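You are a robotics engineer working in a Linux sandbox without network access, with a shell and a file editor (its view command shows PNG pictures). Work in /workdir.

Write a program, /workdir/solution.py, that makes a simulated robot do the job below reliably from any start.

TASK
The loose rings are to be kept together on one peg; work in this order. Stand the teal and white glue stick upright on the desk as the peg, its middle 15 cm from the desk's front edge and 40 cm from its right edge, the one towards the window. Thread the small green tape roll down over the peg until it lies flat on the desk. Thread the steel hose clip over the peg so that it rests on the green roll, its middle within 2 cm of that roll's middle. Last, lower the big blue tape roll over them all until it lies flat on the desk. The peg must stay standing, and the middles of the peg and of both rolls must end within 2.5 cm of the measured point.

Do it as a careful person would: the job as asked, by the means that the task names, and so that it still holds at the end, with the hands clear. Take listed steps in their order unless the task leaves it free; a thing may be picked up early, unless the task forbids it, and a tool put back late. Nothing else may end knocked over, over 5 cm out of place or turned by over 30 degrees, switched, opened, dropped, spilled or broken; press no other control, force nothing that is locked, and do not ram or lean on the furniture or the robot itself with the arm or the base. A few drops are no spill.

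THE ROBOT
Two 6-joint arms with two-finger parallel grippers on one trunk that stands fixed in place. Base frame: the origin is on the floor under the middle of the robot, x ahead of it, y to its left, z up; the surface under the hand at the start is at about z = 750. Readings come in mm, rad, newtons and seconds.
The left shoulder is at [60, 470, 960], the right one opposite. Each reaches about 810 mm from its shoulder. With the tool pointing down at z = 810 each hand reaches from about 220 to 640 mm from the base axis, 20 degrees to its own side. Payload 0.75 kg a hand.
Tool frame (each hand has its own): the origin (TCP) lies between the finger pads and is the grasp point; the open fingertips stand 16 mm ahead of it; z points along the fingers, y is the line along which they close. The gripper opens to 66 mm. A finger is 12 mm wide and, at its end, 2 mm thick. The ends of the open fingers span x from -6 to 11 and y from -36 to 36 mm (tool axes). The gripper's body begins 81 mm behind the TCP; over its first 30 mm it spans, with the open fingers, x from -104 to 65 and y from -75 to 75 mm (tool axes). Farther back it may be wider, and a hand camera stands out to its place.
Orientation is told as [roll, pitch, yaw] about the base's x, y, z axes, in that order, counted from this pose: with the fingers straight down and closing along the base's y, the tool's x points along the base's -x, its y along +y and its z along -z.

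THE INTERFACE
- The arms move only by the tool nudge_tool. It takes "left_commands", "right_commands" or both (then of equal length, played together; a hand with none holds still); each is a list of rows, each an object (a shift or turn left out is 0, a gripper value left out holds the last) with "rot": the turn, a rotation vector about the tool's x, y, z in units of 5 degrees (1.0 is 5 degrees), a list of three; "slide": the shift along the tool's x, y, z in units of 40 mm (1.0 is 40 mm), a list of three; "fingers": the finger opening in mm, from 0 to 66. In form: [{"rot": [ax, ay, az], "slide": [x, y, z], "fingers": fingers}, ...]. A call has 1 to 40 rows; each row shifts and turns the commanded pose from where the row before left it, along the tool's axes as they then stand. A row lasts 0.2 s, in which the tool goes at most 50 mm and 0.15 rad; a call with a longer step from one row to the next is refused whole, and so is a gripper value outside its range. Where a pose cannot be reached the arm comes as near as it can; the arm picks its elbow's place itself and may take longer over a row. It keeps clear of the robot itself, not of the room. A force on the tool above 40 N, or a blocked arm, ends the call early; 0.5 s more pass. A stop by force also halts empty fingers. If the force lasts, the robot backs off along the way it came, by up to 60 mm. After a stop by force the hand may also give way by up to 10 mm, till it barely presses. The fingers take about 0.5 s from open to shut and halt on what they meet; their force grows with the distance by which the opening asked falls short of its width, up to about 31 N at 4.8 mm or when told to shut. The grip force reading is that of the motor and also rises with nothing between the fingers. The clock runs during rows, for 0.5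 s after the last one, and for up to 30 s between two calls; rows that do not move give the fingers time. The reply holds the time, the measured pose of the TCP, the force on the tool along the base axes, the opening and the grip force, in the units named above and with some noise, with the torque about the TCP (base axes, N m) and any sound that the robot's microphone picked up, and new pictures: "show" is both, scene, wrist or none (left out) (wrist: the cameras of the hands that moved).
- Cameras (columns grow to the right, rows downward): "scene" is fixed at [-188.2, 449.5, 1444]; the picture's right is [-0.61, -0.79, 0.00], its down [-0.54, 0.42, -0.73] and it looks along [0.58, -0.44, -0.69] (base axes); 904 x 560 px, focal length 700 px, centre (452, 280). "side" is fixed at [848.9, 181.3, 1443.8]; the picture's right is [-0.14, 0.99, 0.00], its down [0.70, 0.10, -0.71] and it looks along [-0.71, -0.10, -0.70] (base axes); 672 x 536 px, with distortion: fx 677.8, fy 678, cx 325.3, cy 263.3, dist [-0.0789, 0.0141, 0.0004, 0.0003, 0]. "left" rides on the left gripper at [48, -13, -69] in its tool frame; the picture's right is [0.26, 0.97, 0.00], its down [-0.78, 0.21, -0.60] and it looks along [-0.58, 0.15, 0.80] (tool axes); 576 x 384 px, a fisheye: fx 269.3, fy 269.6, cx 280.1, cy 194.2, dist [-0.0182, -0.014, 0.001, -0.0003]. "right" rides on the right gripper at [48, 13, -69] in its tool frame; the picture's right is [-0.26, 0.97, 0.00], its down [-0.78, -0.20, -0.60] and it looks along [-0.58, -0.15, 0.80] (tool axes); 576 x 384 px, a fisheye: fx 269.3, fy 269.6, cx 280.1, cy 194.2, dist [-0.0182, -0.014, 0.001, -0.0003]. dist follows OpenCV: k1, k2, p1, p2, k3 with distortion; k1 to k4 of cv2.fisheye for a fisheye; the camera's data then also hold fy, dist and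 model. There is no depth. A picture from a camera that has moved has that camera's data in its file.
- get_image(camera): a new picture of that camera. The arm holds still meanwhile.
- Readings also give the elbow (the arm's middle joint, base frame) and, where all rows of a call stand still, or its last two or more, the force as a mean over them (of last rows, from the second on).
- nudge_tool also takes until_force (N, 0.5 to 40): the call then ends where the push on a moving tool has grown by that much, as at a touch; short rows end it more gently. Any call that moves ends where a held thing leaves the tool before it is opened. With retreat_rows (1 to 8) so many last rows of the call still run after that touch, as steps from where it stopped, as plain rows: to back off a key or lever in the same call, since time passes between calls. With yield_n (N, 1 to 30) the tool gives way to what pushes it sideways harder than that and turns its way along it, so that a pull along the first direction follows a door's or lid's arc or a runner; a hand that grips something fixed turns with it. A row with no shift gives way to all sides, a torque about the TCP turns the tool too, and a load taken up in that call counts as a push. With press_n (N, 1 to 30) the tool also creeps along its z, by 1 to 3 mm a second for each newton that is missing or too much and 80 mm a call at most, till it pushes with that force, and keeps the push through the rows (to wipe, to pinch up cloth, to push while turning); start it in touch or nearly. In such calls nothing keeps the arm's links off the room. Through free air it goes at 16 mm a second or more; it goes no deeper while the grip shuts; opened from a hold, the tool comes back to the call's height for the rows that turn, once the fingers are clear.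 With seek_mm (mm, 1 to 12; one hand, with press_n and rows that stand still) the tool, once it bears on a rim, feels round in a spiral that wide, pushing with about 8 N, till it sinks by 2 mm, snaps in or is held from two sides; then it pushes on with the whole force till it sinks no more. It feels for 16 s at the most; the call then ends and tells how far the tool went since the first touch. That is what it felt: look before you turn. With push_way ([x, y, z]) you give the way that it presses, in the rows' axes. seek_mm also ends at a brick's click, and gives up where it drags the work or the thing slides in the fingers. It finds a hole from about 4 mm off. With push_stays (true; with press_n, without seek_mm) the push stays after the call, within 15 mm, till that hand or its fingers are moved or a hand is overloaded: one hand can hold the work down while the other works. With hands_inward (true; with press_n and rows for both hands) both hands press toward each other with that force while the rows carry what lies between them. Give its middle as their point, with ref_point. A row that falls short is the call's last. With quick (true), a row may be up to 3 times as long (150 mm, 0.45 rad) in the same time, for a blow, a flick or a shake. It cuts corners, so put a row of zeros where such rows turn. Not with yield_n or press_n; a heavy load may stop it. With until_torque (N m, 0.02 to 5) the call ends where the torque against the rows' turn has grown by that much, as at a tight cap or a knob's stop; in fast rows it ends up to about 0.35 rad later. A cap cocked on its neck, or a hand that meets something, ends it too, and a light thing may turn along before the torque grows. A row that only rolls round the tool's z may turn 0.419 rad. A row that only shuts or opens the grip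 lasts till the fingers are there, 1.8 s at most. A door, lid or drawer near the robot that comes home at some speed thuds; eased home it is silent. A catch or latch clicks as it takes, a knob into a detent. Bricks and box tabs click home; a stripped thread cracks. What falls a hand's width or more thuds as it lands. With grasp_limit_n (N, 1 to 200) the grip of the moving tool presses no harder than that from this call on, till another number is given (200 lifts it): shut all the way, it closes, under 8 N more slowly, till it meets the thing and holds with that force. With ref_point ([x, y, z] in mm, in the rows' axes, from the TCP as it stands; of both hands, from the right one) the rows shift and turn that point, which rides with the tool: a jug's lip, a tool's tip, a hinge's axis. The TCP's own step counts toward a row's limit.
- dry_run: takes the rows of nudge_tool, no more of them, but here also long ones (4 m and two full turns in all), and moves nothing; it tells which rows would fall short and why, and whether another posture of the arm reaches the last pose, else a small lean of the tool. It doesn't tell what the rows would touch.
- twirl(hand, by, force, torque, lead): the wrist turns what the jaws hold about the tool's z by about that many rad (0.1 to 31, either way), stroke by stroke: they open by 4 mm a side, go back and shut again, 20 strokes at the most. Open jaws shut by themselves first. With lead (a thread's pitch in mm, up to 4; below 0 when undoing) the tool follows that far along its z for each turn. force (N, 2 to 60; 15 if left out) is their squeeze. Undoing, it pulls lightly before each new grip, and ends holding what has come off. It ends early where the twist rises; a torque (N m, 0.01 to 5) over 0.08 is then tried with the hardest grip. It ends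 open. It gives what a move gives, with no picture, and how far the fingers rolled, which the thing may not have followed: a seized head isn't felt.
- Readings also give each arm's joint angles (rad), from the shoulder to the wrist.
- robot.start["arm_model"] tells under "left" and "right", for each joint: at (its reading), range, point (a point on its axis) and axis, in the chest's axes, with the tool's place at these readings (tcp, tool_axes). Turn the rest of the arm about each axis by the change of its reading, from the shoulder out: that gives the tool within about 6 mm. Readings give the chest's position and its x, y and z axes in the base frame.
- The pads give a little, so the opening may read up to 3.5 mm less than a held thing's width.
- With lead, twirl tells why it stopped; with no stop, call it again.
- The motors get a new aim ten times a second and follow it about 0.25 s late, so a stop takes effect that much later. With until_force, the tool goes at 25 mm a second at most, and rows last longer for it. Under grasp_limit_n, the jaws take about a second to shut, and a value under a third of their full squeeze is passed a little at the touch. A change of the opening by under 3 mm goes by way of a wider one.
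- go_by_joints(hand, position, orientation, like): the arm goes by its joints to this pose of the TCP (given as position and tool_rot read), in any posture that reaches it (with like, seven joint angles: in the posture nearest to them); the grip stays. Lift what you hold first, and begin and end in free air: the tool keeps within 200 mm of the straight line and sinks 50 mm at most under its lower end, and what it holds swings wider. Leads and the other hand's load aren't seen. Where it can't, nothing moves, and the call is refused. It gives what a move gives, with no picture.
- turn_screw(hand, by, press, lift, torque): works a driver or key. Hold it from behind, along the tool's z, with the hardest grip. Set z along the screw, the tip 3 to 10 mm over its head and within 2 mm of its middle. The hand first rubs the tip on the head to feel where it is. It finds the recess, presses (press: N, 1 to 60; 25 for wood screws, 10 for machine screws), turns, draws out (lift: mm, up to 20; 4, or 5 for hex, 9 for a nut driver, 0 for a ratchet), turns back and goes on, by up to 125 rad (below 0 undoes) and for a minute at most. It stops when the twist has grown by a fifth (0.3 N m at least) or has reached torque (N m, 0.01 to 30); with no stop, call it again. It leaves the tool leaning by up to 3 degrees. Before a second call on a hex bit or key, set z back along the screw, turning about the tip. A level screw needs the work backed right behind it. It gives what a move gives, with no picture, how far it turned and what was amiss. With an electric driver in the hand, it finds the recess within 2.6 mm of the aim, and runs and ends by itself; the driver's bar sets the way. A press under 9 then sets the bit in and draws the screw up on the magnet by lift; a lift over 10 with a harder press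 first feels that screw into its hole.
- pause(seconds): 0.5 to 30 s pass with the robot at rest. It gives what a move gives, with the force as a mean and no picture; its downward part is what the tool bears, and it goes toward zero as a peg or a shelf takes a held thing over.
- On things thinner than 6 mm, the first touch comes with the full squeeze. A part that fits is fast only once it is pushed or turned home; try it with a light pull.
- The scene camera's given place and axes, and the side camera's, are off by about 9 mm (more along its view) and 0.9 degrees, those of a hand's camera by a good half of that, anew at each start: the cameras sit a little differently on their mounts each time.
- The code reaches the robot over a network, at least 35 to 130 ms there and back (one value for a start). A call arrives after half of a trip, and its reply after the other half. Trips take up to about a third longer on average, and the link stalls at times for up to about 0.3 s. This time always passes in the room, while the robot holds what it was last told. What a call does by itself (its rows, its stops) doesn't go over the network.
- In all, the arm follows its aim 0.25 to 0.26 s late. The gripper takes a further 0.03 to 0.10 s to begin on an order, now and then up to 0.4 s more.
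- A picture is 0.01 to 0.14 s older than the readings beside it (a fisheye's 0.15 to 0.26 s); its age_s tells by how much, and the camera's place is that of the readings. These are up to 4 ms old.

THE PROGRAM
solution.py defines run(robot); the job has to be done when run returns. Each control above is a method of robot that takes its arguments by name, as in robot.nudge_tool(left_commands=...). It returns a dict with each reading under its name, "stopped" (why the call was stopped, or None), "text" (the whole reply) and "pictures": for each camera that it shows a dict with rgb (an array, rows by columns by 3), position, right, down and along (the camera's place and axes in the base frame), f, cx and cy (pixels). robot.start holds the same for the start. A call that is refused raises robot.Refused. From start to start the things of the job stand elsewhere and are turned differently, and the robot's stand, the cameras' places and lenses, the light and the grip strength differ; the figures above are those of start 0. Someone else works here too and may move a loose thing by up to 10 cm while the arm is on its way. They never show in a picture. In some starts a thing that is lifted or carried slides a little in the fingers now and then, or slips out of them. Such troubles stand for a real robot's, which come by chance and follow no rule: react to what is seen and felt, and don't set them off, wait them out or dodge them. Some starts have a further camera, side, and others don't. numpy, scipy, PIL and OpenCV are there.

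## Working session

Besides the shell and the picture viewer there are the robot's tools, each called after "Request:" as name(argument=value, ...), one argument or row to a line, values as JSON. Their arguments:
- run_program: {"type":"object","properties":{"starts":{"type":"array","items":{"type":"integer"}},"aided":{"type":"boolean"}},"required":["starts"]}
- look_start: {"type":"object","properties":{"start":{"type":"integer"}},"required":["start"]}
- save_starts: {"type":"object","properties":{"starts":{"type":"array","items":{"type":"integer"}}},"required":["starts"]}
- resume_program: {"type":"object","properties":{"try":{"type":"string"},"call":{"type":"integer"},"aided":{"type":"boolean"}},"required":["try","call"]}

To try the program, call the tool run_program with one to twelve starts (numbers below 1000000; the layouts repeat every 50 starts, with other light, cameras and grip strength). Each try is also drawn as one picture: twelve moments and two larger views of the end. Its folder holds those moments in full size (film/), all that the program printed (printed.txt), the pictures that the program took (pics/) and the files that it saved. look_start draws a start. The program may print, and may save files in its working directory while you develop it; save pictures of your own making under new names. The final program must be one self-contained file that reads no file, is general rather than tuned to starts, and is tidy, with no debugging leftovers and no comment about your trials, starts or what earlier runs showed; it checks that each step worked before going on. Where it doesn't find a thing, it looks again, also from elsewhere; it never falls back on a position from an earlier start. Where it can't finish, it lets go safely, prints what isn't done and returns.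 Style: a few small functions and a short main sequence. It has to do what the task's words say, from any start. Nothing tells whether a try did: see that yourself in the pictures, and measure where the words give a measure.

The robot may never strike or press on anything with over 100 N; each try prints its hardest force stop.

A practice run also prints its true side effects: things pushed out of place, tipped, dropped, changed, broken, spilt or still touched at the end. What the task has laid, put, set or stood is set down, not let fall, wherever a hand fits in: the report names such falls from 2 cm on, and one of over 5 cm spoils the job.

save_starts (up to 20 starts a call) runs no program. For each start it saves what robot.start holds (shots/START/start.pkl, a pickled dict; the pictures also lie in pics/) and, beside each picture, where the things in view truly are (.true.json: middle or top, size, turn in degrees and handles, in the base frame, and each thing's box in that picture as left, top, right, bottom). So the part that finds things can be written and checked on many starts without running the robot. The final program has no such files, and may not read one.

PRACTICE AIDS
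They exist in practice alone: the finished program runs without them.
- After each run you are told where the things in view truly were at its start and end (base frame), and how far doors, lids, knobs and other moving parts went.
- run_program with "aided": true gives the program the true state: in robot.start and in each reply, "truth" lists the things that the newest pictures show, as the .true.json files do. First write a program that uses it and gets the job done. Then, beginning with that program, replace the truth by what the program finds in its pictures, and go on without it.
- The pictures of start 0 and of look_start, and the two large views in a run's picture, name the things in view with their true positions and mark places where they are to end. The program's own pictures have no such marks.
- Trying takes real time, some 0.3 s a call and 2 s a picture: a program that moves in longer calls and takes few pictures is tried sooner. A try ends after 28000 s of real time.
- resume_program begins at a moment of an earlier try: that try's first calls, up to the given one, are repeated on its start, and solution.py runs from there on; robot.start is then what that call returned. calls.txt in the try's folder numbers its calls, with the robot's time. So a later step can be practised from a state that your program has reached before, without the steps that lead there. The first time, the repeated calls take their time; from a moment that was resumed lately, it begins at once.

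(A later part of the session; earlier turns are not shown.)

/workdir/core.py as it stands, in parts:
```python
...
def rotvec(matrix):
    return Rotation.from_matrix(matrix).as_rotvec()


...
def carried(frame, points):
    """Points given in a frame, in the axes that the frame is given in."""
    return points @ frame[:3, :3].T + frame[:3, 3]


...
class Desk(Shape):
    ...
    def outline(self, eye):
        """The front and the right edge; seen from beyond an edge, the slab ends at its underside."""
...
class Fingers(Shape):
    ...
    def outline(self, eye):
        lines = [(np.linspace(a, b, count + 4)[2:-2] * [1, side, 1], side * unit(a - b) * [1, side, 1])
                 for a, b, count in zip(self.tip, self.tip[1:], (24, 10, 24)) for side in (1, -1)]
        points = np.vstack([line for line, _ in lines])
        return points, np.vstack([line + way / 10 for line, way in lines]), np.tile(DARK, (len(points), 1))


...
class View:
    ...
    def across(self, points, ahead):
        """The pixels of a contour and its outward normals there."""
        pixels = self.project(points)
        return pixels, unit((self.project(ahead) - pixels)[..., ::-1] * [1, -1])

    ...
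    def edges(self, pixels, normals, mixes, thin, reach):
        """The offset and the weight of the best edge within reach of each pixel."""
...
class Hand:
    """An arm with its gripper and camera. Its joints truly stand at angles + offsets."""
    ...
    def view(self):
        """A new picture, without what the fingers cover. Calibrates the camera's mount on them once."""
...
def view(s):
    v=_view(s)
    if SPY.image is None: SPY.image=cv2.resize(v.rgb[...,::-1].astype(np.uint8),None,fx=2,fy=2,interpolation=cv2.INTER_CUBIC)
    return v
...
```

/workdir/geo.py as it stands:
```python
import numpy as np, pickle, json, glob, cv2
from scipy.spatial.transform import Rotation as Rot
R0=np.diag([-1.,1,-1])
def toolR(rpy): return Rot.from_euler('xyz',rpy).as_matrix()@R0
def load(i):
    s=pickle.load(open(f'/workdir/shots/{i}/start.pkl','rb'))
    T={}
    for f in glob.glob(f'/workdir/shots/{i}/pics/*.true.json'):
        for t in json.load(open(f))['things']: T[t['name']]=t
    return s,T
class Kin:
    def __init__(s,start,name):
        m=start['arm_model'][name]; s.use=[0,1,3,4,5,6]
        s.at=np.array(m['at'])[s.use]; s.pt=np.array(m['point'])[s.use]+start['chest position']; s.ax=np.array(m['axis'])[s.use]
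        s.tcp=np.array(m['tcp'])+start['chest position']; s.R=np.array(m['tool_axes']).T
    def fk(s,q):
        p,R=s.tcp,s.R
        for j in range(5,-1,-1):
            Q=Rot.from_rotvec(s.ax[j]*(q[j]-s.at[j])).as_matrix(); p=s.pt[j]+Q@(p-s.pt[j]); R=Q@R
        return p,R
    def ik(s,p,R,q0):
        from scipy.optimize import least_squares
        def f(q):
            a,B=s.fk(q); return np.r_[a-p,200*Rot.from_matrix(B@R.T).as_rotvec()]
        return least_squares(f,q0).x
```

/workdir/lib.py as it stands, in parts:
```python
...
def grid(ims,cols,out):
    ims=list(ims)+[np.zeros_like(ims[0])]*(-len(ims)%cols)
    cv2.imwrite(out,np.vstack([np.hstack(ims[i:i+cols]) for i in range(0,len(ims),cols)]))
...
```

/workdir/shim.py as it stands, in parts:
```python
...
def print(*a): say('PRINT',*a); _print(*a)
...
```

View /workdir/tmp/a.png

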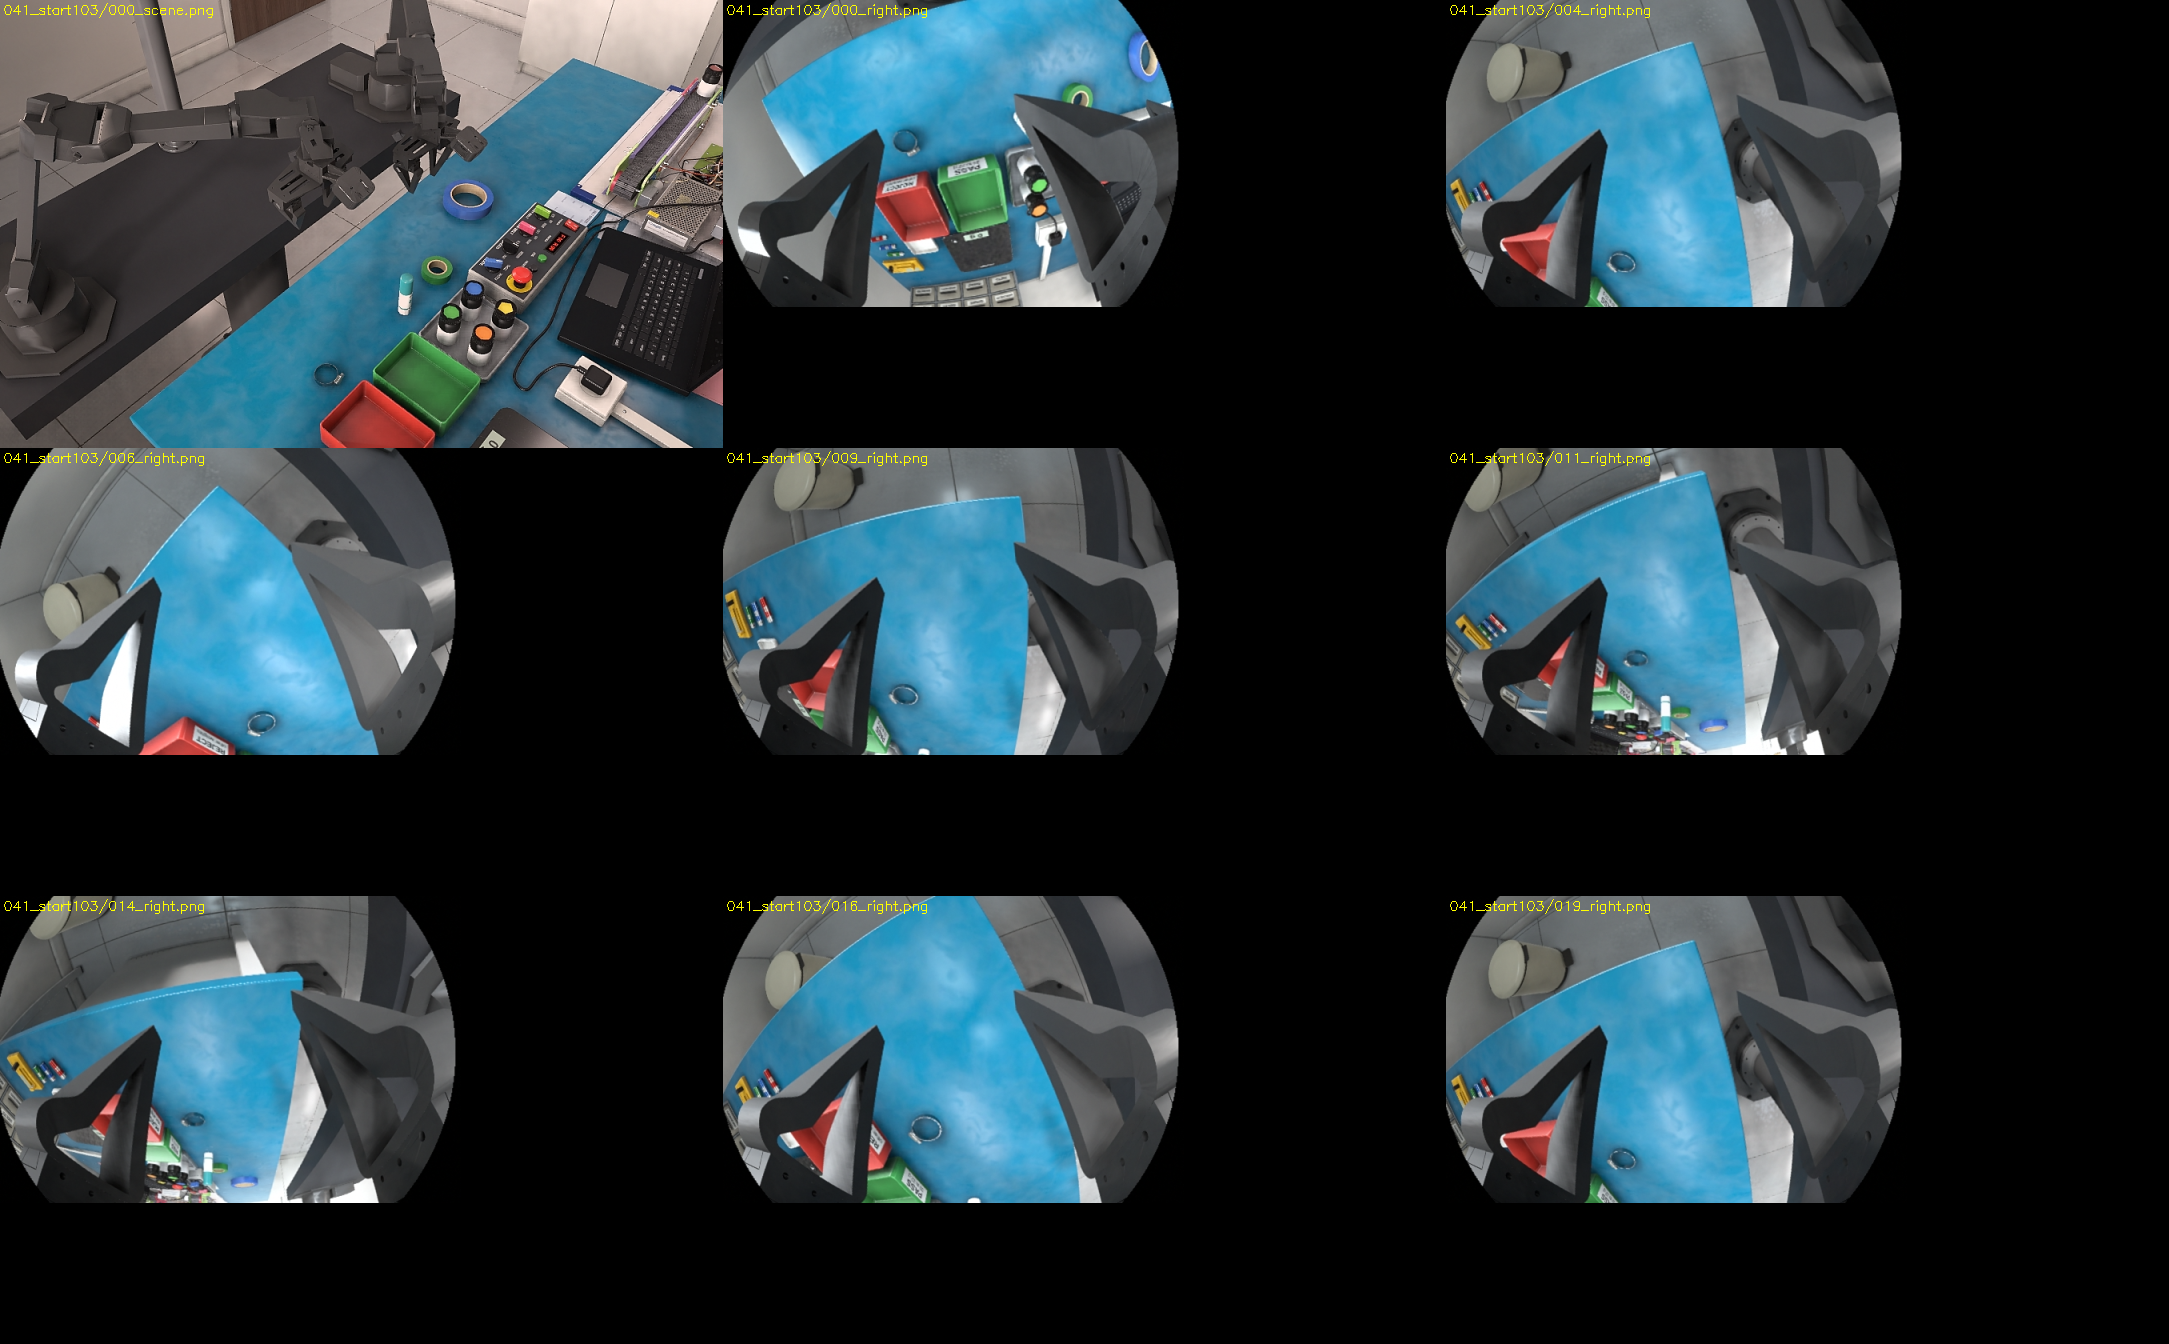

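```bash
cd /workdir && cat t_cal.py; echo ------; cat t_cal2.py; echo -----; cat t_desk2.py; echo ----; cat core.py; echo ----; cat build.sh; ls shots | tr '\n' ' '
```

```text
from core import *
import core,pickle
from lib import grid
np.set_printoptions(precision=2,suppress=True,linewidth=200)
class Rb:
    def nudge_tool(s,**k): return s.r
f0=core.fit_outline; ims=[]
def spy(view,thing,*a):
    r=f0(view,thing,*a); print('   %.2f'%r[3],r[0][:3,3],end='')
    p,ah,m=thing.outline(None); px,n=view.across(carried(r[0],p),carried(r[0],ah)); off,w=view.edges(px,n,m,False,2)
    im=cv2.resize(np.clip(view.rgb[80:280,100:450,::-1]*1.5,0,255).astype(np.uint8),None,fx=2.5,fy=2.5,interpolation=cv2.INTER_CUBIC)
    for q,o,ww in zip(px,off,w): cv2.circle(im,tuple(((q-[100,80]+.5)*2.5-.5).round().astype(int)),1,(0,255,255) if abs(o)<1 and ww>0 else (0,0,255),-1)
    ims.append(im); return r
core.fit_outline=spy
L=pickle.load(open('runs/010_start6/log.pkl','rb')); rb=Rb(); rb.start=L[0][1]
for h,r in [L[i] for i in (1,3,5,7)]:
    H=Hand(rb,h); rb.r=r; H.view(); print(h,H.opening)
grid(ims,2,'tmp/a.png')
------
from core import *
import core,pickle
from geo import load
np.set_printoptions(precision=2,suppress=True,linewidth=200)
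class Rb:
    def nudge_tool(s,**k): return s.r
f0=core.fit_outline; R=[]
def spy(view,thing,*a):
    r=f0(view,thing,*a); R.append(np.r_[r[3],r[0][:3,3],np.degrees(rotvec(r[0][:3,:3]))]); return r
core.fit_outline=spy
L=pickle.load(open('runs/010_start6/log.pkl','rb')); rb=Rb(); rb.start=L[0][1]
for h,r in L[1:]:
    H=Hand(rb,h); rb.r=r; H.view(); print(h,R[-1])
R.clear()
for i in range(40):
    rb.r=rb.start=load(i)[0]
    for h in('left','right'): Hand(rb,h).view()
R=np.array(R); print(np.sort(R[:,0])); print(R.mean(0),R.std(0))
-----
import sys
from replay import *
ims=[]
for a in sys.argv[1:]:
    run,ns=a.split(':'); log,L,files=events('runs/'+run); shots=[r for _,k,r in log if 'show' in k]
    for i in ns.split(','):
        i=int(i)-1; SPY.truth={}; SPY.lines=[]; rb=Rb(); rb.start=note(log[0][2]); W=World(rb); h=W.right; r=dict(shots[i])
        r['pictures']={'right':dict(r['pictures']['right'],rgb=cv2.imread(files[i])[...,::-1])}; rb.reply=note(r)
        W.look(h,W.desk); print(run,i+1,true_foot(W.desk),*[l for l in SPY.lines if 'desk' in l][1:],sep='\n  '); ims.append(cv2.resize(SPY.image,None,fx=.5,fy=.5,interpolation=cv2.INTER_AREA))
while len(ims)%3: ims.append(ims[0]*0)
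cv2.imwrite('tmp/a.png',np.vstack([np.hstack(ims[i:i+3]) for i in range(0,len(ims),3)]))
----
"""Stand the glue stick at the measured point and thread the three rings over it.

Things are found by fitting their outlines to the pictures of the hand cameras. Every sighting
also refines the arms' joint offsets, so that hands and things share one true frame.
Lengths are in mm and angles in rad; yaws and tilts of the tool are in degrees.
"""
from collections import namedtuple
from contextlib import suppress
from itertools import cycle, product

import cv2
import numpy as np
from scipy.spatial.transform import Rotation

DESK_Z = 750.0
GOAL_FROM_CORNER = np.array([150.0, 400.0, 0.0])
FREE_DEPTH = 262.0          # the desk's free strip; equipment stands behind it
EQUIPMENT_HEIGHT = 80.0
BEAM_FRONT, BEAM_TOP = 195.0, 840.0     # the robot's own cross beam
MOST_STEPS = 32
UP = np.array([0.0, 0.0, 1.0])

# Colour mixes that are higher inside an outline than outside it (ANY: a change of any kind).
GREEN, BLUE, RED, CARD = np.array([[-.55, 1, -.45], [.45, -1, .55], [1, 0, 0], [1, -.3, -.5]])
DESK, DARK, ANY = np.array([[-.8, 0, 1], [0, 0, -1], [0, 0, 0]])
GLARE = 238                 # where a picture is brighter than this, an edge may not show

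# One finger in the tool's axes, y counted from its pad: the tip's outline and the whole wedge.
FINGER_TIP = np.array([[14.4, 12.4, -10], [9.3, .4, 16], [-.6, 0, 14.8], [-9.5, 2.4, -10]])
FINGER_WEDGE = np.array([[-1, 0, 16], [9.5, 0, 16], [9.5, 2, 16], [-1, 2, 16],
                         [-16, 0, -45], [27, 0, -45], [27, 22, -45], [-16, 22, -45],
                         [-19, 0, -81], [25, 0, -81], [25, 25, -81], [-19, 25, -81]], float)


class Trouble(Exception):
    """A step did not go as planned and may be tried again."""


class Hopeless(Exception):
    """The job cannot be finished."""


# ---------------------------------------------------------------- geometry

def unit(v):
    return v / (np.linalg.norm(v, axis=-1, keepdims=True) + 1e-12)


def turn(vector):
    return Rotation.from_rotvec(vector).as_matrix()


def rotvec(matrix):
    return Rotation.from_matrix(matrix).as_rotvec()


def apart(a, b):
    """Distance along the desk."""
    return np.linalg.norm((a - b)[..., :2], axis=-1)


def lattice(*ranges):
    return np.stack(np.meshgrid(*ranges), -1).reshape(-1, len(ranges)).astype(float)


def pose(place, axes=np.eye(3)):
    matrix = np.eye(4)
    matrix[:3, :3], matrix[:3, 3] = axes, place
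    return matrix


def carried(frame, points):
    """Points given in a frame, in the axes that the frame is given in."""
    return points @ frame[:3, :3].T + frame[:3, 3]


def within(frame, points):
    """The reverse of carried."""
    return (points - frame[:3, 3]) @ frame[:3, :3]


def shifted(frame, change):
    """A frame moved by change[:3] and turned about its own origin by change[3:], if given."""
    axes = turn(change[3:]) @ frame[:3, :3] if len(change) > 3 else frame[:3, :3]
    return pose(frame[:3, 3] + change[:3], axes)


def difference(to, start):
    """The change that shifted needs to make one frame of the other."""
    return np.r_[to[:3, 3] - start[:3, 3], rotvec(to[:3, :3] @ start[:3, :3].T)]


def twists(points, axes, place):
    """How a frame at a place shifts and turns for each rad about each of some axes."""
    return np.vstack([np.cross(axes, place - points).T, axes.T])


# ---------------------------------------------------------------- things

# How a thing is held: the finger openings on it, before and after, the height of the pinch over the
# thing's foot and its distance from the axis, and the leans of the tool, best first.
Hold = namedtuple("Hold", "width before after height radius leans")


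class Shape:
    """Something with an outline to fit, whose equal parts each have to be borne out by a picture.

    Thin ones show as a bright line instead of an edge; the tolerance is in pixels.
    """
    patches, tilts, parts, thin, tolerance = (), {}, 1, False, 2.5
    frame, known, placed = None, False, False

    @property
    def foot(self):
        return self.frame[:3, 3]

    @property
    def lies(self):
        return self.frame is not None and self.frame[2, 2] < .5

    @property
    def askew(self):
        return self.frame is not None and .5 <= self.frame[2, 2] < .992


class Desk(Shape):
    """The desk's slab. Its frame lies in the top front right corner, with x to the back."""
    name, parts, tolerance, thickness = "desk", 2, 10, 24

    def outline(self, eye):
        """The front and the right edge; seen from beyond an edge, the slab ends at its underside."""
        front, right = np.linspace([10], [900], 90), np.linspace([10], [250], 90)
        points = np.vstack([front * [0, 1, 0], right * [1, 0, 0]])
        ahead = np.vstack([(front + .1) * [0, 1, 0], (right - .1) * [1, 0, 0]])
        drop = np.repeat(eye[..., :2, None] < 0, 90, -2) * UP * self.thickness
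        return points - drop, ahead - drop, np.tile(DESK, (len(points), 1))


class Fingers(Shape):
    """The two fingertips at an opening, in the tool's frame."""

    def __init__(self, opening):
        self.tip = FINGER_TIP + [0, opening / 2, 0]

    def outline(self, eye):
        lines = [(np.linspace(a, b, count + 4)[2:-2] * [1, side, 1], side * unit(a - b) * [1, side, 1])
                 for a, b, count in zip(self.tip, self.tip[1:], (24, 10, 24)) for side in (1, -1)]
        points = np.vstack([line for line, _ in lines])
        return points, np.vstack([line + way / 10 for line, way in lines]), np.tile(DARK, (len(points), 1))


class Thing(Shape):
    """A round thing. Its frame lies in the middle of its foot, with z along its axis.

    contours: (kind, radius, heights, number of points, colour mix);
    patches: (radius, height, colour mix, least value of that mix per unit of brightness);
    tilts: how it may come to rest after a fall or a knock, each with the step between headings to try.
    """
    yaws = range(0, 360, 10)

    def outline(self, eye):
        """Contour points in the thing's frame, points just ahead of them, and their mixes."""
        eye = eye[..., None, :]
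        bearing = np.arctan2(eye[..., 1], eye[..., 0])
        lines, mixes = [], []
        for kind, radius, heights, count, mix in self.contours:
            t = (np.arange(count) + .5) / count + np.reshape([0, 1e-3], (2,) + (1,) * bearing.ndim)
            graze = np.arccos(radius / np.maximum(np.hypot(eye[..., 0], eye[..., 1]), radius))
            near, far = graze * (1 - 2 * t), -graze - 2 * (np.pi - graze) * t
            above = eye[..., 2] > heights[0]
            angle = {"top": np.where(above, far, -near), "bottom": np.where(above, near, -far),
                     "band": near, "circle": -2 * np.pi * t,
                     "sides": np.where(t < .5, -graze, graze)}[kind] + bearing
            z = heights[0] + (heights[-1] - heights[0]) * (1 - abs(1 - 2 * t)) + 0 * angle
            lines.append(np.stack([radius * np.cos(angle), radius * np.sin(angle), z], -1))
            mixes.append(np.tile(mix, (count, 1)))
        return *np.concatenate(lines, -2), np.vstack(mixes)

    def hides(self, points, eye):
        """Which points this thing hides from the eye."""
        sight = unit(eye - points)
        nearest = ((carried(self.frame, UP * self.height / 2) - points) * sight).sum(1)
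        steps = np.maximum(nearest[:, None] + np.arange(-60, 61, 2.5), 3)
        return self.fills(within(self.frame, points[:, None] + sight[:, None] * steps[..., None])).any(1)

    def fills(self, local):
        radius = np.hypot(local[..., 0], local[..., 1])
        return ((radius > self.hole - 1) & (radius < self.radius + 1)
                & (abs(local[..., 2] - self.height / 2) < self.height / 2 + 1))

    def clearance(self, points):
        local = within(self.frame, points)
        return np.maximum(np.hypot(local[..., 0], local[..., 1]) - self.radius,
                          abs(local[..., 2] - self.height / 2) - self.height / 2).min(-1)


class Peg(Thing):
    """The glue stick, with its teal cap on top. It is held otherwise when it lies on its side."""
    name, radius, hole, height = "glue stick", 12.5, 0, 97
    contours = [("bottom", 12.6, [0], 8, ANY), ("sides", 12.45, [3, 56], 28, ANY), ("sides", 12.1, [60, 90], 16, ANY),
                ("band", 12.1, [57.8], 12, -RED), ("top", 11.65, [94.5], 10, ANY)]
    patches = [(5, 25, [1, 0, -1], -.4), (5, 78, [-1, 1, 0], .15), (5, 78, [0, 1, -1], -.26)]
    tilts = {24: 12, 44: 8, 90: 6}

    @property
    def hold(self):
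        if not self.lies:
            return Hold(24.2, 66, 55, 72, 0, (15, 25, 5, 35))
        return Hold(24.2, 42, 42, 66, 0, (45, -45, 55, -55, 35, -35, 65, -65, 25, -25, 90, -90, 75, -75, 110, -110))


class Clip(Thing):
    """The hose clip. Its frame's x points at the screw housing, which the fingers must miss."""
    name, radius, hole, height = "hose clip", 21.2, 20, 11
    contours, thin = [("circle", 20.6, [10], 48, RED)], True
    hold, yaws = Hold(42, 62, 56, 10, 0, (15, 5, 25, -5)), [*range(-30, 31, 10), *range(150, 211, 10)]

    def fills(self, local):
        return super().fills(local) | (abs(local - [25, 0, 6]) < [5, 16, 6]).all(-1)

    def clearance(self, points):
        return np.minimum(super().clearance(points), super().clearance(points - 8 * self.frame[:3, 0]))

    def find_housing(self, view, others):
        """Turn the frame to where the picture is greyer just outside the band than farther out."""
        angles = np.radians(np.arange(0, 360, 5))
        rays = np.c_[np.cos(angles), np.sin(angles), 0 * angles]
        points = self.foot + 10 * UP + np.array([25 * rays, 37 * rays])
        pixels = view.project(points)
        colours = view.sample(pixels)
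        inner, outer = colours.min(-1) / (colours.max(-1) + 10)
        steel = (inner - outer) * view.shows(pixels[0])
        for other in others:
            steel[other.hides(points[0], view.eye)] = 0
        smooth = sum(np.roll(steel, k) for k in range(-4, 5)) / 9
        if smooth.max() > .2 and rays[smooth.argmax()] @ self.frame[:3, 0] < .96:
            self.frame = pose(self.foot, turn(UP * angles[smooth.argmax()]))


class Roll(Thing):
    """A roll of tape on a card core."""
    tilts = {14: 30}

    def __init__(self):
        self.contours = [("bottom", self.radius, [0], 24, self.mix), ("top", self.radius, [self.height], 24, self.mix),
                         ("sides", self.radius, [2, self.height - 2], 6, self.mix),
                         ("circle", self.core, [self.height], 36, CARD), ("band", self.hole, [self.height], 12, -RED)]
        self.patches = [((self.radius + self.core) / 2, self.height, self.mix, self.tint)]


class GreenRoll(Roll):
    """Held across its whole width."""
    name, radius, core, hole, height = "green tape roll", 30.5, 20.6, 16.7, 18.75
    mix, tint, hold = GREEN, .2, Hold(61, 66, 66, 13, 0, (20, 10, 30, 0))


class BlueRoll(Roll):
    """Held by its wall, with one finger inside."""
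    name, radius, core, hole, height = "blue tape roll", 56, 41.5, 37.5, 24.9
    mix, tint, hold = BLUE, .03, Hold(18.5, 40, 25, 21, 46.8, (25, 20, 30, 15))


# ---------------------------------------------------------------- pictures

class View:
    """A picture of a hand's fisheye camera, with the camera's frame."""

    def __init__(self, picture, frame):
        self.rgb, self.frame = picture["rgb"].astype(np.float32), frame
        self.focus = np.array([picture["f"], picture["fy"]])
        self.centre = np.array([picture["cx"], picture["cy"]]) - .5
        self.lens = np.r_[picture["dist"][::-1], 1]
        self.clear = np.zeros(self.rgb.shape[:2], np.float32)
        cv2.circle(self.clear, tuple(int(c) for c in self.centre), int(self.focus[0]), 1, -1)
        self.clear[[0, 1, 2, -3, -2, -1]] = 0
        self.glare = cv2.erode(self.rgb.min(2), np.ones((3, 3)))

    @property
    def eye(self):
        return self.frame[:3, 3]

    def project(self, points):
        local = within(self.frame, points)
        angle = np.arctan2(np.linalg.norm(local[..., :2], axis=-1, keepdims=True), local[..., 2:])
        angle = np.minimum(angle, 1.5)
        return unit(local[..., :2]) * angle * np.polyval(self.lens, angle ** 2) * self.focus + self.centre

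    def sample(self, pixels, image=None):
        image = self.rgb if image is None else image
        flat = np.resize(pixels.astype(np.float32), (pixels.size // 2048 + 1, 1024, 2))
        values = cv2.remap(image, flat, None, cv2.INTER_LINEAR, borderMode=cv2.BORDER_REPLICATE)
        return values.reshape(-1, *image.shape[2:])[:pixels.size // 2].reshape(pixels.shape[:-1] + image.shape[2:])

    def shows(self, pixels):
        return self.sample(pixels, self.clear) > .99
< truncated lines 346-871 >
...nd.strain(shifted(take, difference(give, take) / 2))
            if cost < least:
                best, least = Way(hand, take, give, target), cost
        if best:
            return best
    return None


def plan_drag(world, ring):
    """The best way to draw a ring to where it has more room, with the shut fingers in its hole, if any."""
    best, least = None, np.inf
    for heading in range(0, 360, 30):
        way = tilted(heading, 0)[:, 0]
        path = ring.foot + np.linspace(8, DRAG, 6)[:, None] * way
        depth = within(world.desk.frame, path)[:, 0]
        room = np.min([depth, FREE_DEPTH - depth, *(other.clearance(path[:, None]) for other in world.others(ring))], 0)
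        if room.min() < ring.radius:
            continue
        for hand, yaw, lean in product(world.hands, range(0, 360, 20), (15, 5, 30, -10)):
            take = tool_frame(ring.foot + UP * ring.hold.height + 4 * way, yaw, lean) @ pose(-PINCH)
            tools = [shifted(take, way * length) for length in np.linspace(0, DRAG + ring.hole - 9, 7)]
            cost = costs_of(world, hand, ring, tools, 0).max() + 10 * np.exp((ring.radius - room[-1]) / 20)
            if cost < least:
                best, least = Way(hand, take, tools[-1], shifted(ring.frame, way * DRAG)), cost
    return best


def free_spots(world, thing, hands):
    """Empty places on the desk for a thing, the roomiest and easiest to reach for these hands first."""
    places = lattice(np.arange(thing.radius + 20, FREE_DEPTH - thing.radius - 20, 15), range(100, 900, 15), [0])
    spots = carried(world.desk.frame, places)
    room = apart(spots, world.goal) - (world.green if thing in (world.peg, world.blue) else world.blue).radius
    for other in world.others(thing):
        room = np.minimum(room, other.clearance(spots[:, None]))
    room -= thing.radius
    reach = np.max([apart(spots, hand.points[1]) for hand in hands], 0)
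    order = np.argsort(3 * np.exp(-room / 15) + np.exp((reach - 620) / 30) + 4 * np.exp(-places[:, 0] / 30))
    return spots[order[room[order] > 10]][:80:8]


def stopovers(world, thing):
    """Frames in which to leave a thing for the time being; a lying peg may have to be turned round first."""
    spots = free_spots(world, thing, world.hands)
    yield from (pose(spot) for spot in spots)
    if thing.lies:
        for heading, spot in product((180, 150, 110, 280, 250, 70), spots):
            target = pose(spot + UP * thing.radius, tilted(heading, 90)) @ pose(-UP * thing.height / 2)
            axis = carried(target, np.linspace(0, thing.height)[:, None] * UP)
            room = min(within(world.desk.frame, axis)[:, 0].min() - 40,
                       *(other.clearance(axis) for other in world.others(thing)))
            if room > thing.radius + 10 and target[:3, 2] @ thing.frame[:3, 2] < .95:
                yield target


# ---------------------------------------------------------------- handling

def approach(world, hand, thing, tool, opening):
    """Come down to the tool's frame on a thing, looking at each step; the hand's shadow may spoil the last look."""
    planned, grip, to_do = thing.frame, np.linalg.solve(thing.frame, tool), things_left(world)
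    world.tried.append(tool)
    visit(world, hand, stand_off(tool), opening)
    for height in (120, 70, 40, 22, 0, None):
        if thing not in world.look(hand, thing) and (thing.frame is None or height is not None):
            thing.frame = None
            raise Trouble(f"the {thing.name} is not where it was")
        moved = difference(thing.frame, planned)
        if np.linalg.norm(moved[:3]) > 12 or np.linalg.norm(moved[3:]) > .35:
            raise Trouble(f"the {thing.name} lies otherwise than planned")
        if things_left(world) != to_do:
            raise Trouble("the stack looks different from close by")
        if height == 120:
            hand.travel(thing.frame @ grip)
        elif height is not None:
            hand.move(shifted(thing.frame @ grip, UP * height), 1.2 + height / 40)


def drag(world, ring, way):
    """Draw a ring over the desk, and see where it has got to."""
    approach(world, way.hand, ring, way.take, 0)
    way.hand.glide(shifted(way.hand.frame, difference(way.give, way.take)), 4)
    world.put(ring, way.target, 6)
    way.hand.rise()
    way.hand.fingers(66)
    confirm(world, way.hand, way.give, ring)


def pick(world, hand, thing, tool):
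    """Grip a thing and lift it."""
    opening = opening_for(world, thing)
    approach(world, hand, thing, tool, opening)
    grip = np.linalg.solve(hand.frame, thing.frame)
    grip[1, 3] = np.sign(grip[1, 3]) * thing.hold.radius
    hand.fingers(0)
    if not -5 < hand.opening - thing.hold.width < 3:
        hand.fingers(opening)
        raise Trouble(f"the fingers missed the {thing.name}")
    hand.load, hand.grip, thing.placed = thing, grip, False
    world.tried.clear()
    world.look(hand)
    hand.rise(thing.frame[:3, 2] if thing is world.peg and thing.askew else UP)


def level(hand, tool, target):
    """A frame near the tool's that has the held thing's foot and axis where a target's are."""
    axes = turn(np.cross((tool @ hand.grip)[:3, 2], target[:3, 2])) @ tool[:3, :3]
    return pose(target[:3, 3] - axes @ hand.grip[:3, 3], axes)


def lower(world, hand, tool, target):
    """Lower the held thing, looking at each step, till it bears on its target."""
    thing = hand.load
    for height in DESK_Z + np.array([106, 88, 60, 38, 24, 10]):
        if target()[2, 3] + 4 < height < (hand.frame @ hand.grip)[2, 3]:
            world.look(hand)
            hand.move(level(hand, tool, shifted(target(), UP * (height - target()[2, 3]))))
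    world.look(hand)
    for _ in range(3):
        if hand.glide(level(hand, tool, shifted(target(), -2.5 * UP)), 4)[2] < 3.5:
            break
    world.look(hand)
    if thing.foot[2] > target()[2, 3] + 3.5 or thing.frame[:3, 2] @ target()[:3, 2] < np.cos(.12):
        raise Trouble(f"the {thing.name} does not come to rest")


def place(world, hand, tool, target):
    """Carry the held thing to a target, set it down, let go and see that it stays."""
    thing = hand.load
    hand.travel(tool)
    lower(world, hand, tool, target)
    resting = level(hand, hand.frame, target()) @ hand.grip
    resting[:2, 3] = thing.foot[:2]
    world.put(thing, resting, 2)
    hand.load = None
    hand.fingers(thing.hold.after)
    world.look(hand)
    confirm(world, hand, tool, thing)


def set_aside(world, hand):
    """Put the held thing down on a free spot."""
    thing, grip = hand.load, np.linalg.inv(hand.grip)
    hand.rise()
    for spot in free_spots(world, thing, [hand]):
        cost, tool = best_turn(world, hand, thing, pose(spot), grip, thing.hold.width)
        if cost < np.inf:
            return place(world, hand, tool, lambda: pose(spot))
    raise Hopeless(f"there is no room for the {thing.name}")


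def shift_one(world, things):
    """Bring the first of these things that a hand can move to a free spot; a ring with no room for a grip is drawn."""
    for thing in things:
        way = plan(world, world.hands, thing, stopovers(world, thing))
        if way:
            pick(world, way.hand, thing, way.take)
            return place(world, way.hand, way.give, lambda: way.target)
    for ring in things:
        way = plan_drag(world, ring) if ring.hole and not ring.askew else None
        if way:
            return drag(world, ring, way)
    things[0].frame = None
    raise Trouble(f"no hand can move the {things[0].name} from where it seems to be")


# ---------------------------------------------------------------- the job

def seat_of(world, thing):
    """The frame where a thing belongs."""
    if thing is world.peg:
        return pose(world.goal)
    if thing is world.blue:
        return pose(world.green.foot)
    return pose(world.peg.foot + UP * world.green.height * (thing is world.clip))


def things_left(world):
    """The things that are still to be seated, in the task's order."""
    for index, thing in enumerate(world.things):
        if not thing.placed or thing.frame is None or thing.lies or thing.askew \
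                or np.linalg.norm(thing.foot - seat_of(world, thing)[:3, 3]) > 12:
            return world.things[index:]
    return ()


def advance(world, thing, *later):
    """Bring a thing to its seat, or else clear the way or bring it within the right hand's reach."""
    def seat():
        if things_left(world)[0] is not thing:
            raise Trouble(f"the {things_left(world)[0].name} has left its place")
        return seat_of(world, thing)

    in_way = [ring for ring in later if apart(ring.foot, world.goal) < ring.radius + max(thing.radius, 25) + 10]
    way = None if in_way else plan(world, [world.right], thing, [seat()])
    if way:
        pick(world, way.hand, thing, way.take)
        place(world, way.hand, way.give, seat)
        thing.placed = True
        return
    pinch = carried(thing.frame, UP[None] * thing.hold.height)
    neighbours = [ring for ring in later if ring.clearance(pinch) < thing.radius + 35]
    shift_one(world, in_way[-1:] or [thing, *neighbours])


def work(world, refused):
    """Take step after step from the state that things are in, till all are seated."""
    for _ in range(MOST_STEPS):
        try:
            for hand in world.hands:
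                if hand.load:
                    set_aside(world, hand)
            if world.desk.frame is None:
                find_desk(world)
            find_things(world)
            if not things_left(world):
                return
            askew = [thing for thing in world.things if thing.askew]
            if askew:
                shift_one(world, askew)
            else:
                advance(world, *things_left(world))
        except (Trouble, refused) as trouble:
            print(f"Trying again: {trouble}.")
    raise Hopeless("too many steps went wrong")


def withdraw(world, refused):
    """Put down what is still held and take the hands away."""
    for hand in world.hands:
        with suppress(Trouble, Hopeless, refused):
            if hand.load:
                set_aside(world, hand)
        with suppress(Trouble, refused):
            if hand.load:
                hand.move(shifted(hand.frame, UP * (DESK_Z - (hand.frame @ hand.grip)[2, 3])))
        with suppress(Trouble, refused):
            if hand.load:
                opening, hand.load = hand.load.hold.after, None
                hand.fingers(opening)
            park(hand)


def run(robot):
    world = World(robot)
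    try:
        work(world, robot.Refused)
    except (Hopeless, np.linalg.LinAlgError) as reason:
        print(f"Giving up: {reason}.")
    withdraw(world, robot.Refused)
    left = [thing.name for thing in things_left(world)]
    print(f"Not in place: {', '.join(left)}." if left else "The peg stands with all three rings on it.")
# development helpers: log every fit, draw overlays
import pickle as _pk, time as _time
np.set_printoptions(precision=1,suppress=True,linewidth=200)
TRUE={'glue stick':'glue stick','green tape roll':'insulating tape','hose clip':'hose clip','blue tape roll':'masking tape'}
class SPY: lines=[]; image=None; truth={}; images=[]; n=0; reply=None; log=[]; echo=False
def say(*a):
    SPY.lines.append(' '.join(str(x) for x in a))
    if SPY.echo: print(SPY.lines[-1])
def true_foot(thing):
    if thing.name=='desk':
        t=SPY.truth.get('teal desk front strip'); return None if t is None else np.array([t['top'][0]-135,t['top'][1]-870,750])
    t=SPY.truth.get(TRUE.get(thing.name))
    if t is None: return None
    if thing.name=='glue stick' and (thing.lies or thing.askew): return np.array(t['centre'])-thing.frame[:3,2]*48.5
    if thing.askew: return np.array(t['centre'])-thing.frame[:3,2]*thing.height/2
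    c=np.array([*t['centre'][:2],t['foot_top_z'][0]]) if 'foot_top_z' in t else np.array(t['centre'])
    if thing.name=='hose clip': a=np.radians(t['yaw']); c=c+3.7*np.array([-np.sin(a),np.cos(a),0])
    return c
_fit,_best,_view,_look=fit_outline,best_place,Hand.view,World.look
def fit_outline(view,thing,frame,spread,others=()):
    r=_fit(view,thing,frame,spread,others); name=getattr(thing,'name','fingers')
    if max(r[2])>.1:
        d=difference(r[0],frame); say('    fit %-6s vis %.2f match %.2f'%(name[:6],max(r[2]),r[3]),'shift',d[:3],np.degrees(d[3:]))
        p,ah,m=thing.outline(within(r[0],view.eye)); px,n=view.across(carried(r[0],p),carried(r[0],ah)); off,w=view.edges(px,n,m,thing.thin,2)
        if SPY.image is None: SPY.image=cv2.resize(view.rgb[...,::-1].astype(np.uint8),None,fx=2,fy=2,interpolation=cv2.INTER_CUBIC)
        ok=view.shows(px)
        for o in others: ok&=~o.hides(carried(r[0],p),view.eye)
        for q,o,ww in zip(px[ok],off[ok],w[ok]): cv2.circle(SPY.image,tuple(((q+.5)*2-.5).round().astype(int).tolist()),1,(0,255,255) if abs(o)<1 and ww>0 else (0,0,255),-1)
    return r
def best_place(view,thing,feet,axes):
    t=_time.process_time(); r=_best(view,thing,feet,axes)
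    if r[1]>0 and axes[2,2]>.999: say('    best %-6s %.2f'%(getattr(thing,'name','fingers')[:6],r[1]),None if r[0] is None else r[0][:3,3],len(feet),'%.1fs'%(_time.process_time()-t))
    return r
def view(s):
    v=_view(s)
    if SPY.image is None: SPY.image=cv2.resize(v.rgb[...,::-1].astype(np.uint8),None,fx=2,fy=2,interpolation=cv2.INTER_CUBIC)
    return v
def look(s,hand,*wanted):
    SPY.n+=1; SPY.image=None; say('look',SPY.n,hand.side,hand.frame[:3,3],[w.name[:5] for w in wanted])
    seen=_look(s,hand,*wanted); out=[]
    for t in seen:
        c=true_foot(t); out.append('%s %s'%(t.name[:5],t.foot if c is None else 'err'+str(t.foot-c))+(' tilt %.0f/%s'%(np.degrees(np.arccos(t.frame[2,2])),SPY.truth.get(TRUE.get(t.name),{}).get('tilt')) if t.frame[2,2]<.998 or SPY.truth.get(TRUE.get(t.name),{}).get('tilt',0)>3 else ''))
    say('    seen','; '.join(out),'| offsets',np.degrees(hand.offsets))
    cv2.putText(SPY.image,str(SPY.n),(10,40),0,1.3,(255,255,255),2); SPY.images.append(cv2.imencode('.jpg',SPY.image,[1,90])[1])
    return seen
Hand.view,World.look=view,look
_guesses=World.guesses
def guesses(s,view,thing):
    t=_time.process_time(); r=_guesses(s,view,thing)
    if any(f[2,2]<.999 for f in r): say('    guesses',thing.name[:5],['%s %.0f'%(f[:3,3],np.degrees(np.arccos(f[2,2]))) for f in r],'%.1fs'%(_time.process_time()-t))
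    return r
World.guesses=guesses
def note(reply):
    SPY.truth.update({t['name']:t for t in reply.get('truth',[])}); return reply
----
#!/bin/sh
cd /workdir
cat p1_vision.py p2_arm.py p3_world.py p4_job.py > final.py
cat final.py spy.py > core.py
if [ "$1" = dev ]; then cat core.py shim.py > solution.py; else cp final.py solution.py; fi
python3 -m py_compile solution.py
0 1 10 11 12 13 14 15 16 17 18 19 2 20 21 22 23 24 25 26 27 28 29 3 30 31 32 33 34 35 36 37 38 39 4 5 50 51 52 53 54 55 56 57 58 59 6 60 61 62 63 64 65 66 67 68 69 7 70 71 72 73 74 75 76 77 78 79 8 80 81 82 83 84 85 86 87 88 89 9 
```

Request:
save_starts(
  starts=[103],
)

```text
shots/103: start.pkl, pics/000_scene.true.json, pics/000_right.true.json, pics/000_left.true.json, pics/000_side.true.json
```

```bash
cd /workdir && cat > t_cal3.py <<'E'
"""Calibration on the pictures of a final run (opening 66)."""
import sys,glob,pickle,json
from core import *
import core
from lib import grid
np.set_printoptions(precision=2,suppress=True,linewidth=200)
class Rb:
    def nudge_tool(s,**k): return s.r
f0=core._fit; ims=[]
def spy(view,thing,*a):
    r=f0(view,thing,*a); print('   %.2f'%r[3],r[0][:3,3],np.degrees(rotvec(r[0][:3,:3])))
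    p,ah,m=thing.outline(None); px,n=view.across(carried(r[0],p),carried(r[0],ah)); off,w=view.edges(px,n,m,False,2)
    im=cv2.resize(np.clip(view.rgb[80:280,100:450,::-1]*1.5,0,255).astype(np.uint8),None,fx=1.8,fy=1.8,interpolation=cv2.INTER_CUBIC)
    for q,o,ww in zip(px,off,w): cv2.circle(im,tuple(((q-[100,80]+.5)*1.8-.5).round().astype(int).tolist()),1,(0,255,255) if abs(o)<1 and ww>0 else (0,0,255),-1)
    ims.append(im); return r
core.fit_outline=spy
rb=Rb(); rb.start=pickle.load(open('shots/103/start.pkl','rb'))
for f in sorted(glob.glob('runs/041_start103/pics/*_right.png'))[:9]:
    r=dict(rb.start); r['pictures']={'right':dict(rb.start['pictures']['right'],rgb=cv2.imread(f)[...,::-1])}
    H=Hand(rb,'right'); rb.r=r; print(f[-13:],end=''); H.view()
grid(ims,3,'tmp/a.png')
E
python3 t_cal3.py
```

```text
000_right.png   0.95 [0.23 0.08 2.69] [ 0.12  0.14 -0.57]
004_right.png   0.44 [-4.16 -3.82 10.26] [ 0.1  -0.02 -0.13]
006_right.png   0.66 [0.19 0.08 2.76] [ 0.18 -0.05 -0.44]
009_right.png   0.79 [0.21 0.06 2.73] [ 0.13  0.11 -0.54]
011_right.png   0.60 [-4.63 -4.29 12.63] [-0.14 -0.    0.3 ]
014_right.png   0.68 [0.16 0.08 2.69] [ 0.14  0.05 -0.44]
016_right.png   0.79 [0.21 0.08 2.75] [ 0.16  0.05 -0.5 ]
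019_right.png   0.55 [-3.96 -3.74 10.64] [ 0.08 -0.15  0.05]
021_right.png   0.64 [0.18 0.08 2.74] [ 0.17 -0.07 -0.47]
```

View /workdir/tmp/a.png

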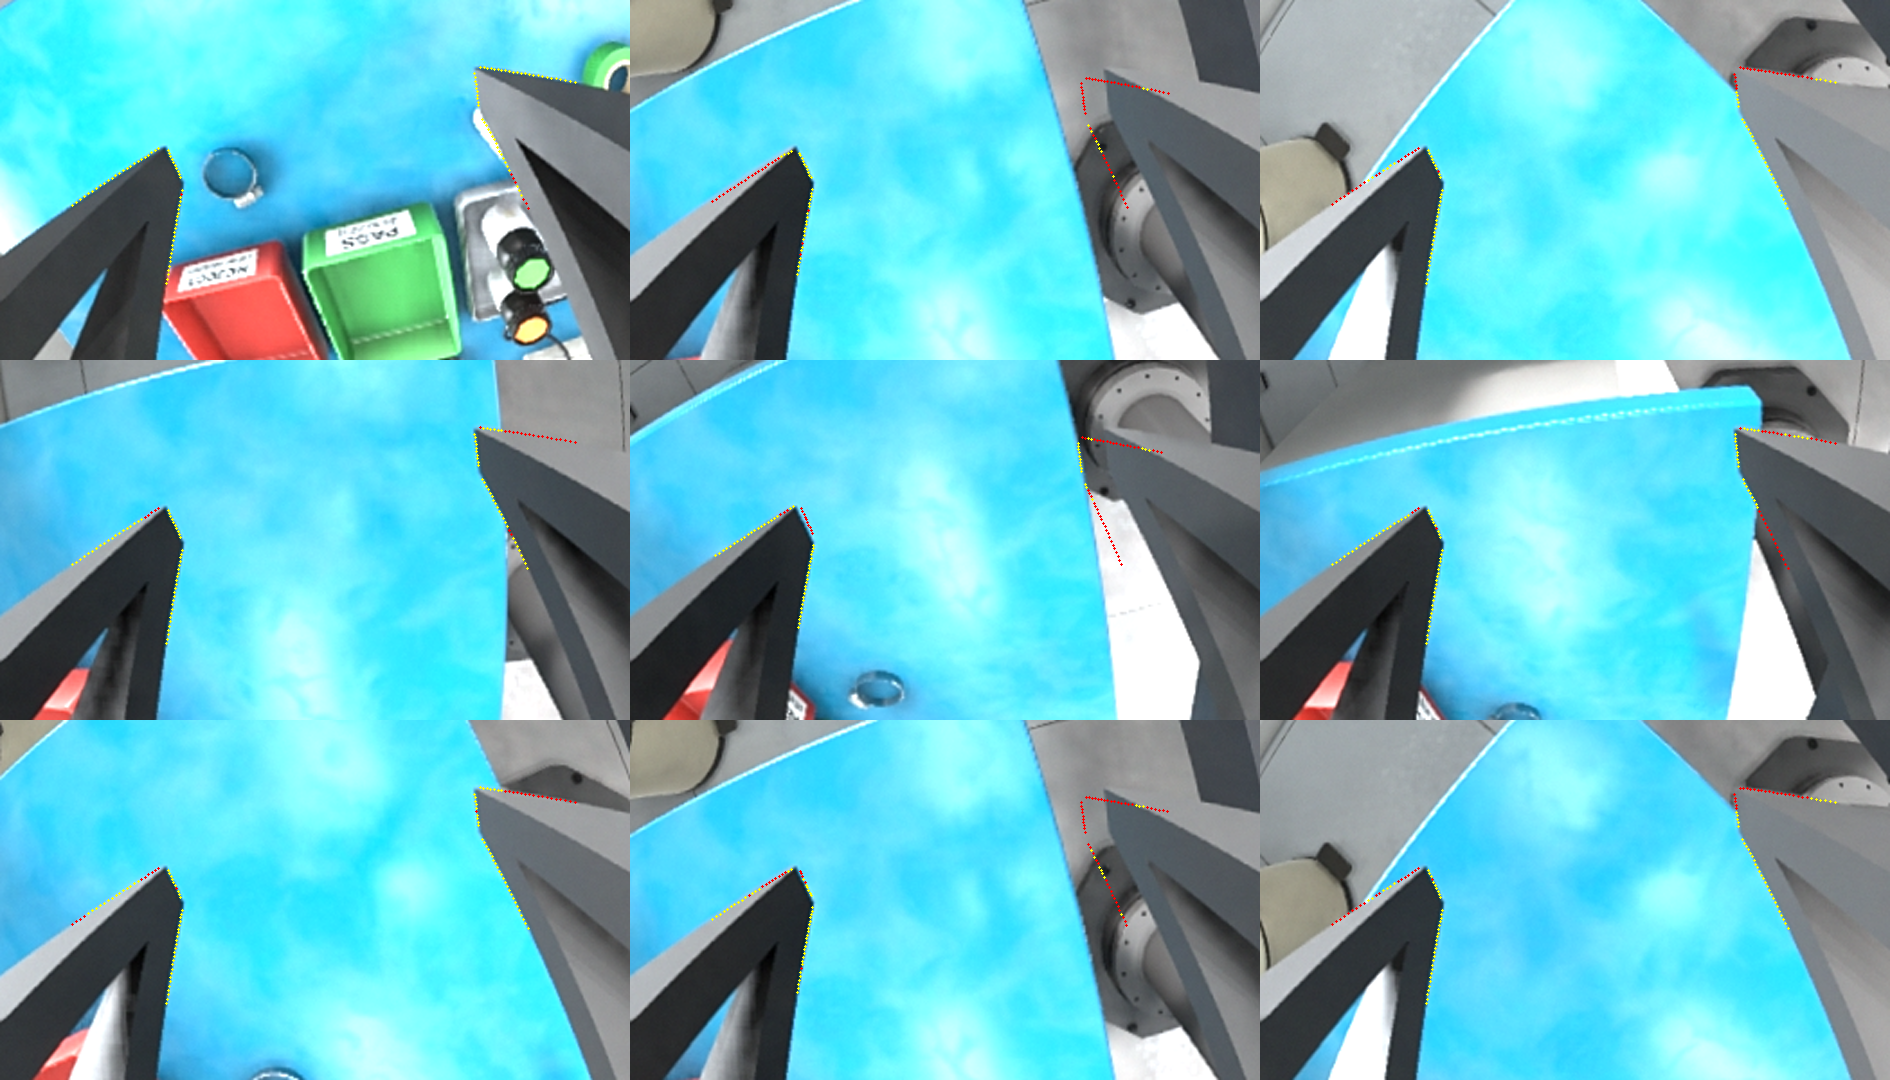

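Request:
save_starts(
  starts=[95,99,101,107,113,124,132,138,141,146,110,115,118,126,129,133,137,144,188],
)

```text
shots/95: start.pkl, pics/000_scene.true.json, pics/000_right.true.json, pics/000_left.true.json, pics/000_side.true.json
shots/99: start.pkl, pics/000_scene.true.json, pics/000_right.true.json, pics/000_left.true.json, pics/000_side.true.json
shots/101: start.pkl, pics/000_scene.true.json, pics/000_right.true.json, pics/000_left.true.json, pics/000_side.true.json
shots/107: start.pkl, pics/000_scene.true.json, pics/000_right.true.json, pics/000_left.true.json, pics/000_side.true.json
shots/113: start.pkl, pics/000_scene.true.json, pics/000_right.true.json, pics/000_left.true.json, pics/000_side.true.json
shots/124: start.pkl, pics/000_scene.true.json, pics/000_right.true.json, pics/000_left.true.json, pics/000_side.true.json
shots/132: start.pkl, pics/000_scene.true.json, pics/000_right.true.json, pics/000_left.true.json, pics/000_side.true.json
shots/138: start.pkl, pics/000_scene.true.json, pics/000_right.true.json, pics/000_left.true.json, pics/000_side.true.json
shots/141: start.pkl, pics/000_scene.true.json, pics/000_right.true.json, pics/000_left.true.json, pics/000_side.true.json
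shots/146: start.pkl, pics/000_scene.true.json, pics/000_right.true.json, pics/000_left.true.json, pics/000_side.true.json
shots/110: start.pkl, pics/000_scene.true.json, pics/000_right.true.json, pics/000_left.true.json, pics/000_side.true.json
shots/115: start.pkl, pics/000_scene.true.json, pics/000_right.true.json, pics/000_left.true.json, pics/000_side.true.json
shots/118: start.pkl, pics/000_scene.true.json, pics/000_right.true.json, pics/000_left.true.json, pics/000_side.true.json
shots/126: start.pkl, pics/000_scene.true.json, pics/000_right.true.json, pics/000_left.true.json, pics/000_side.true.json
shots/129: start.pkl, pics/000_scene.true.json, pics/000_right.true.json, pics/000_left.true.json, pics/000_side.true.json
shots/133: start.pkl, pics/000_scene.true.json, pics/000_right.true.json, pics/000_left.true.json, pics/000_side.true.json
shots/137: start.pkl, pics/000_scene.true.json, pics/000_right.true.json, pics/000_left.true.json, pics/000_side.true.json
shots/144: start.pkl, pics/000_scene.true.json, pics/000_right.true.json, pics/000_left.true.json, pics/000_side.true.json
shots/188: start.pkl, pics/000_scene.true.json, pics/000_right.true.json, pics/000_left.true.json, pics/000_side.true.json
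```

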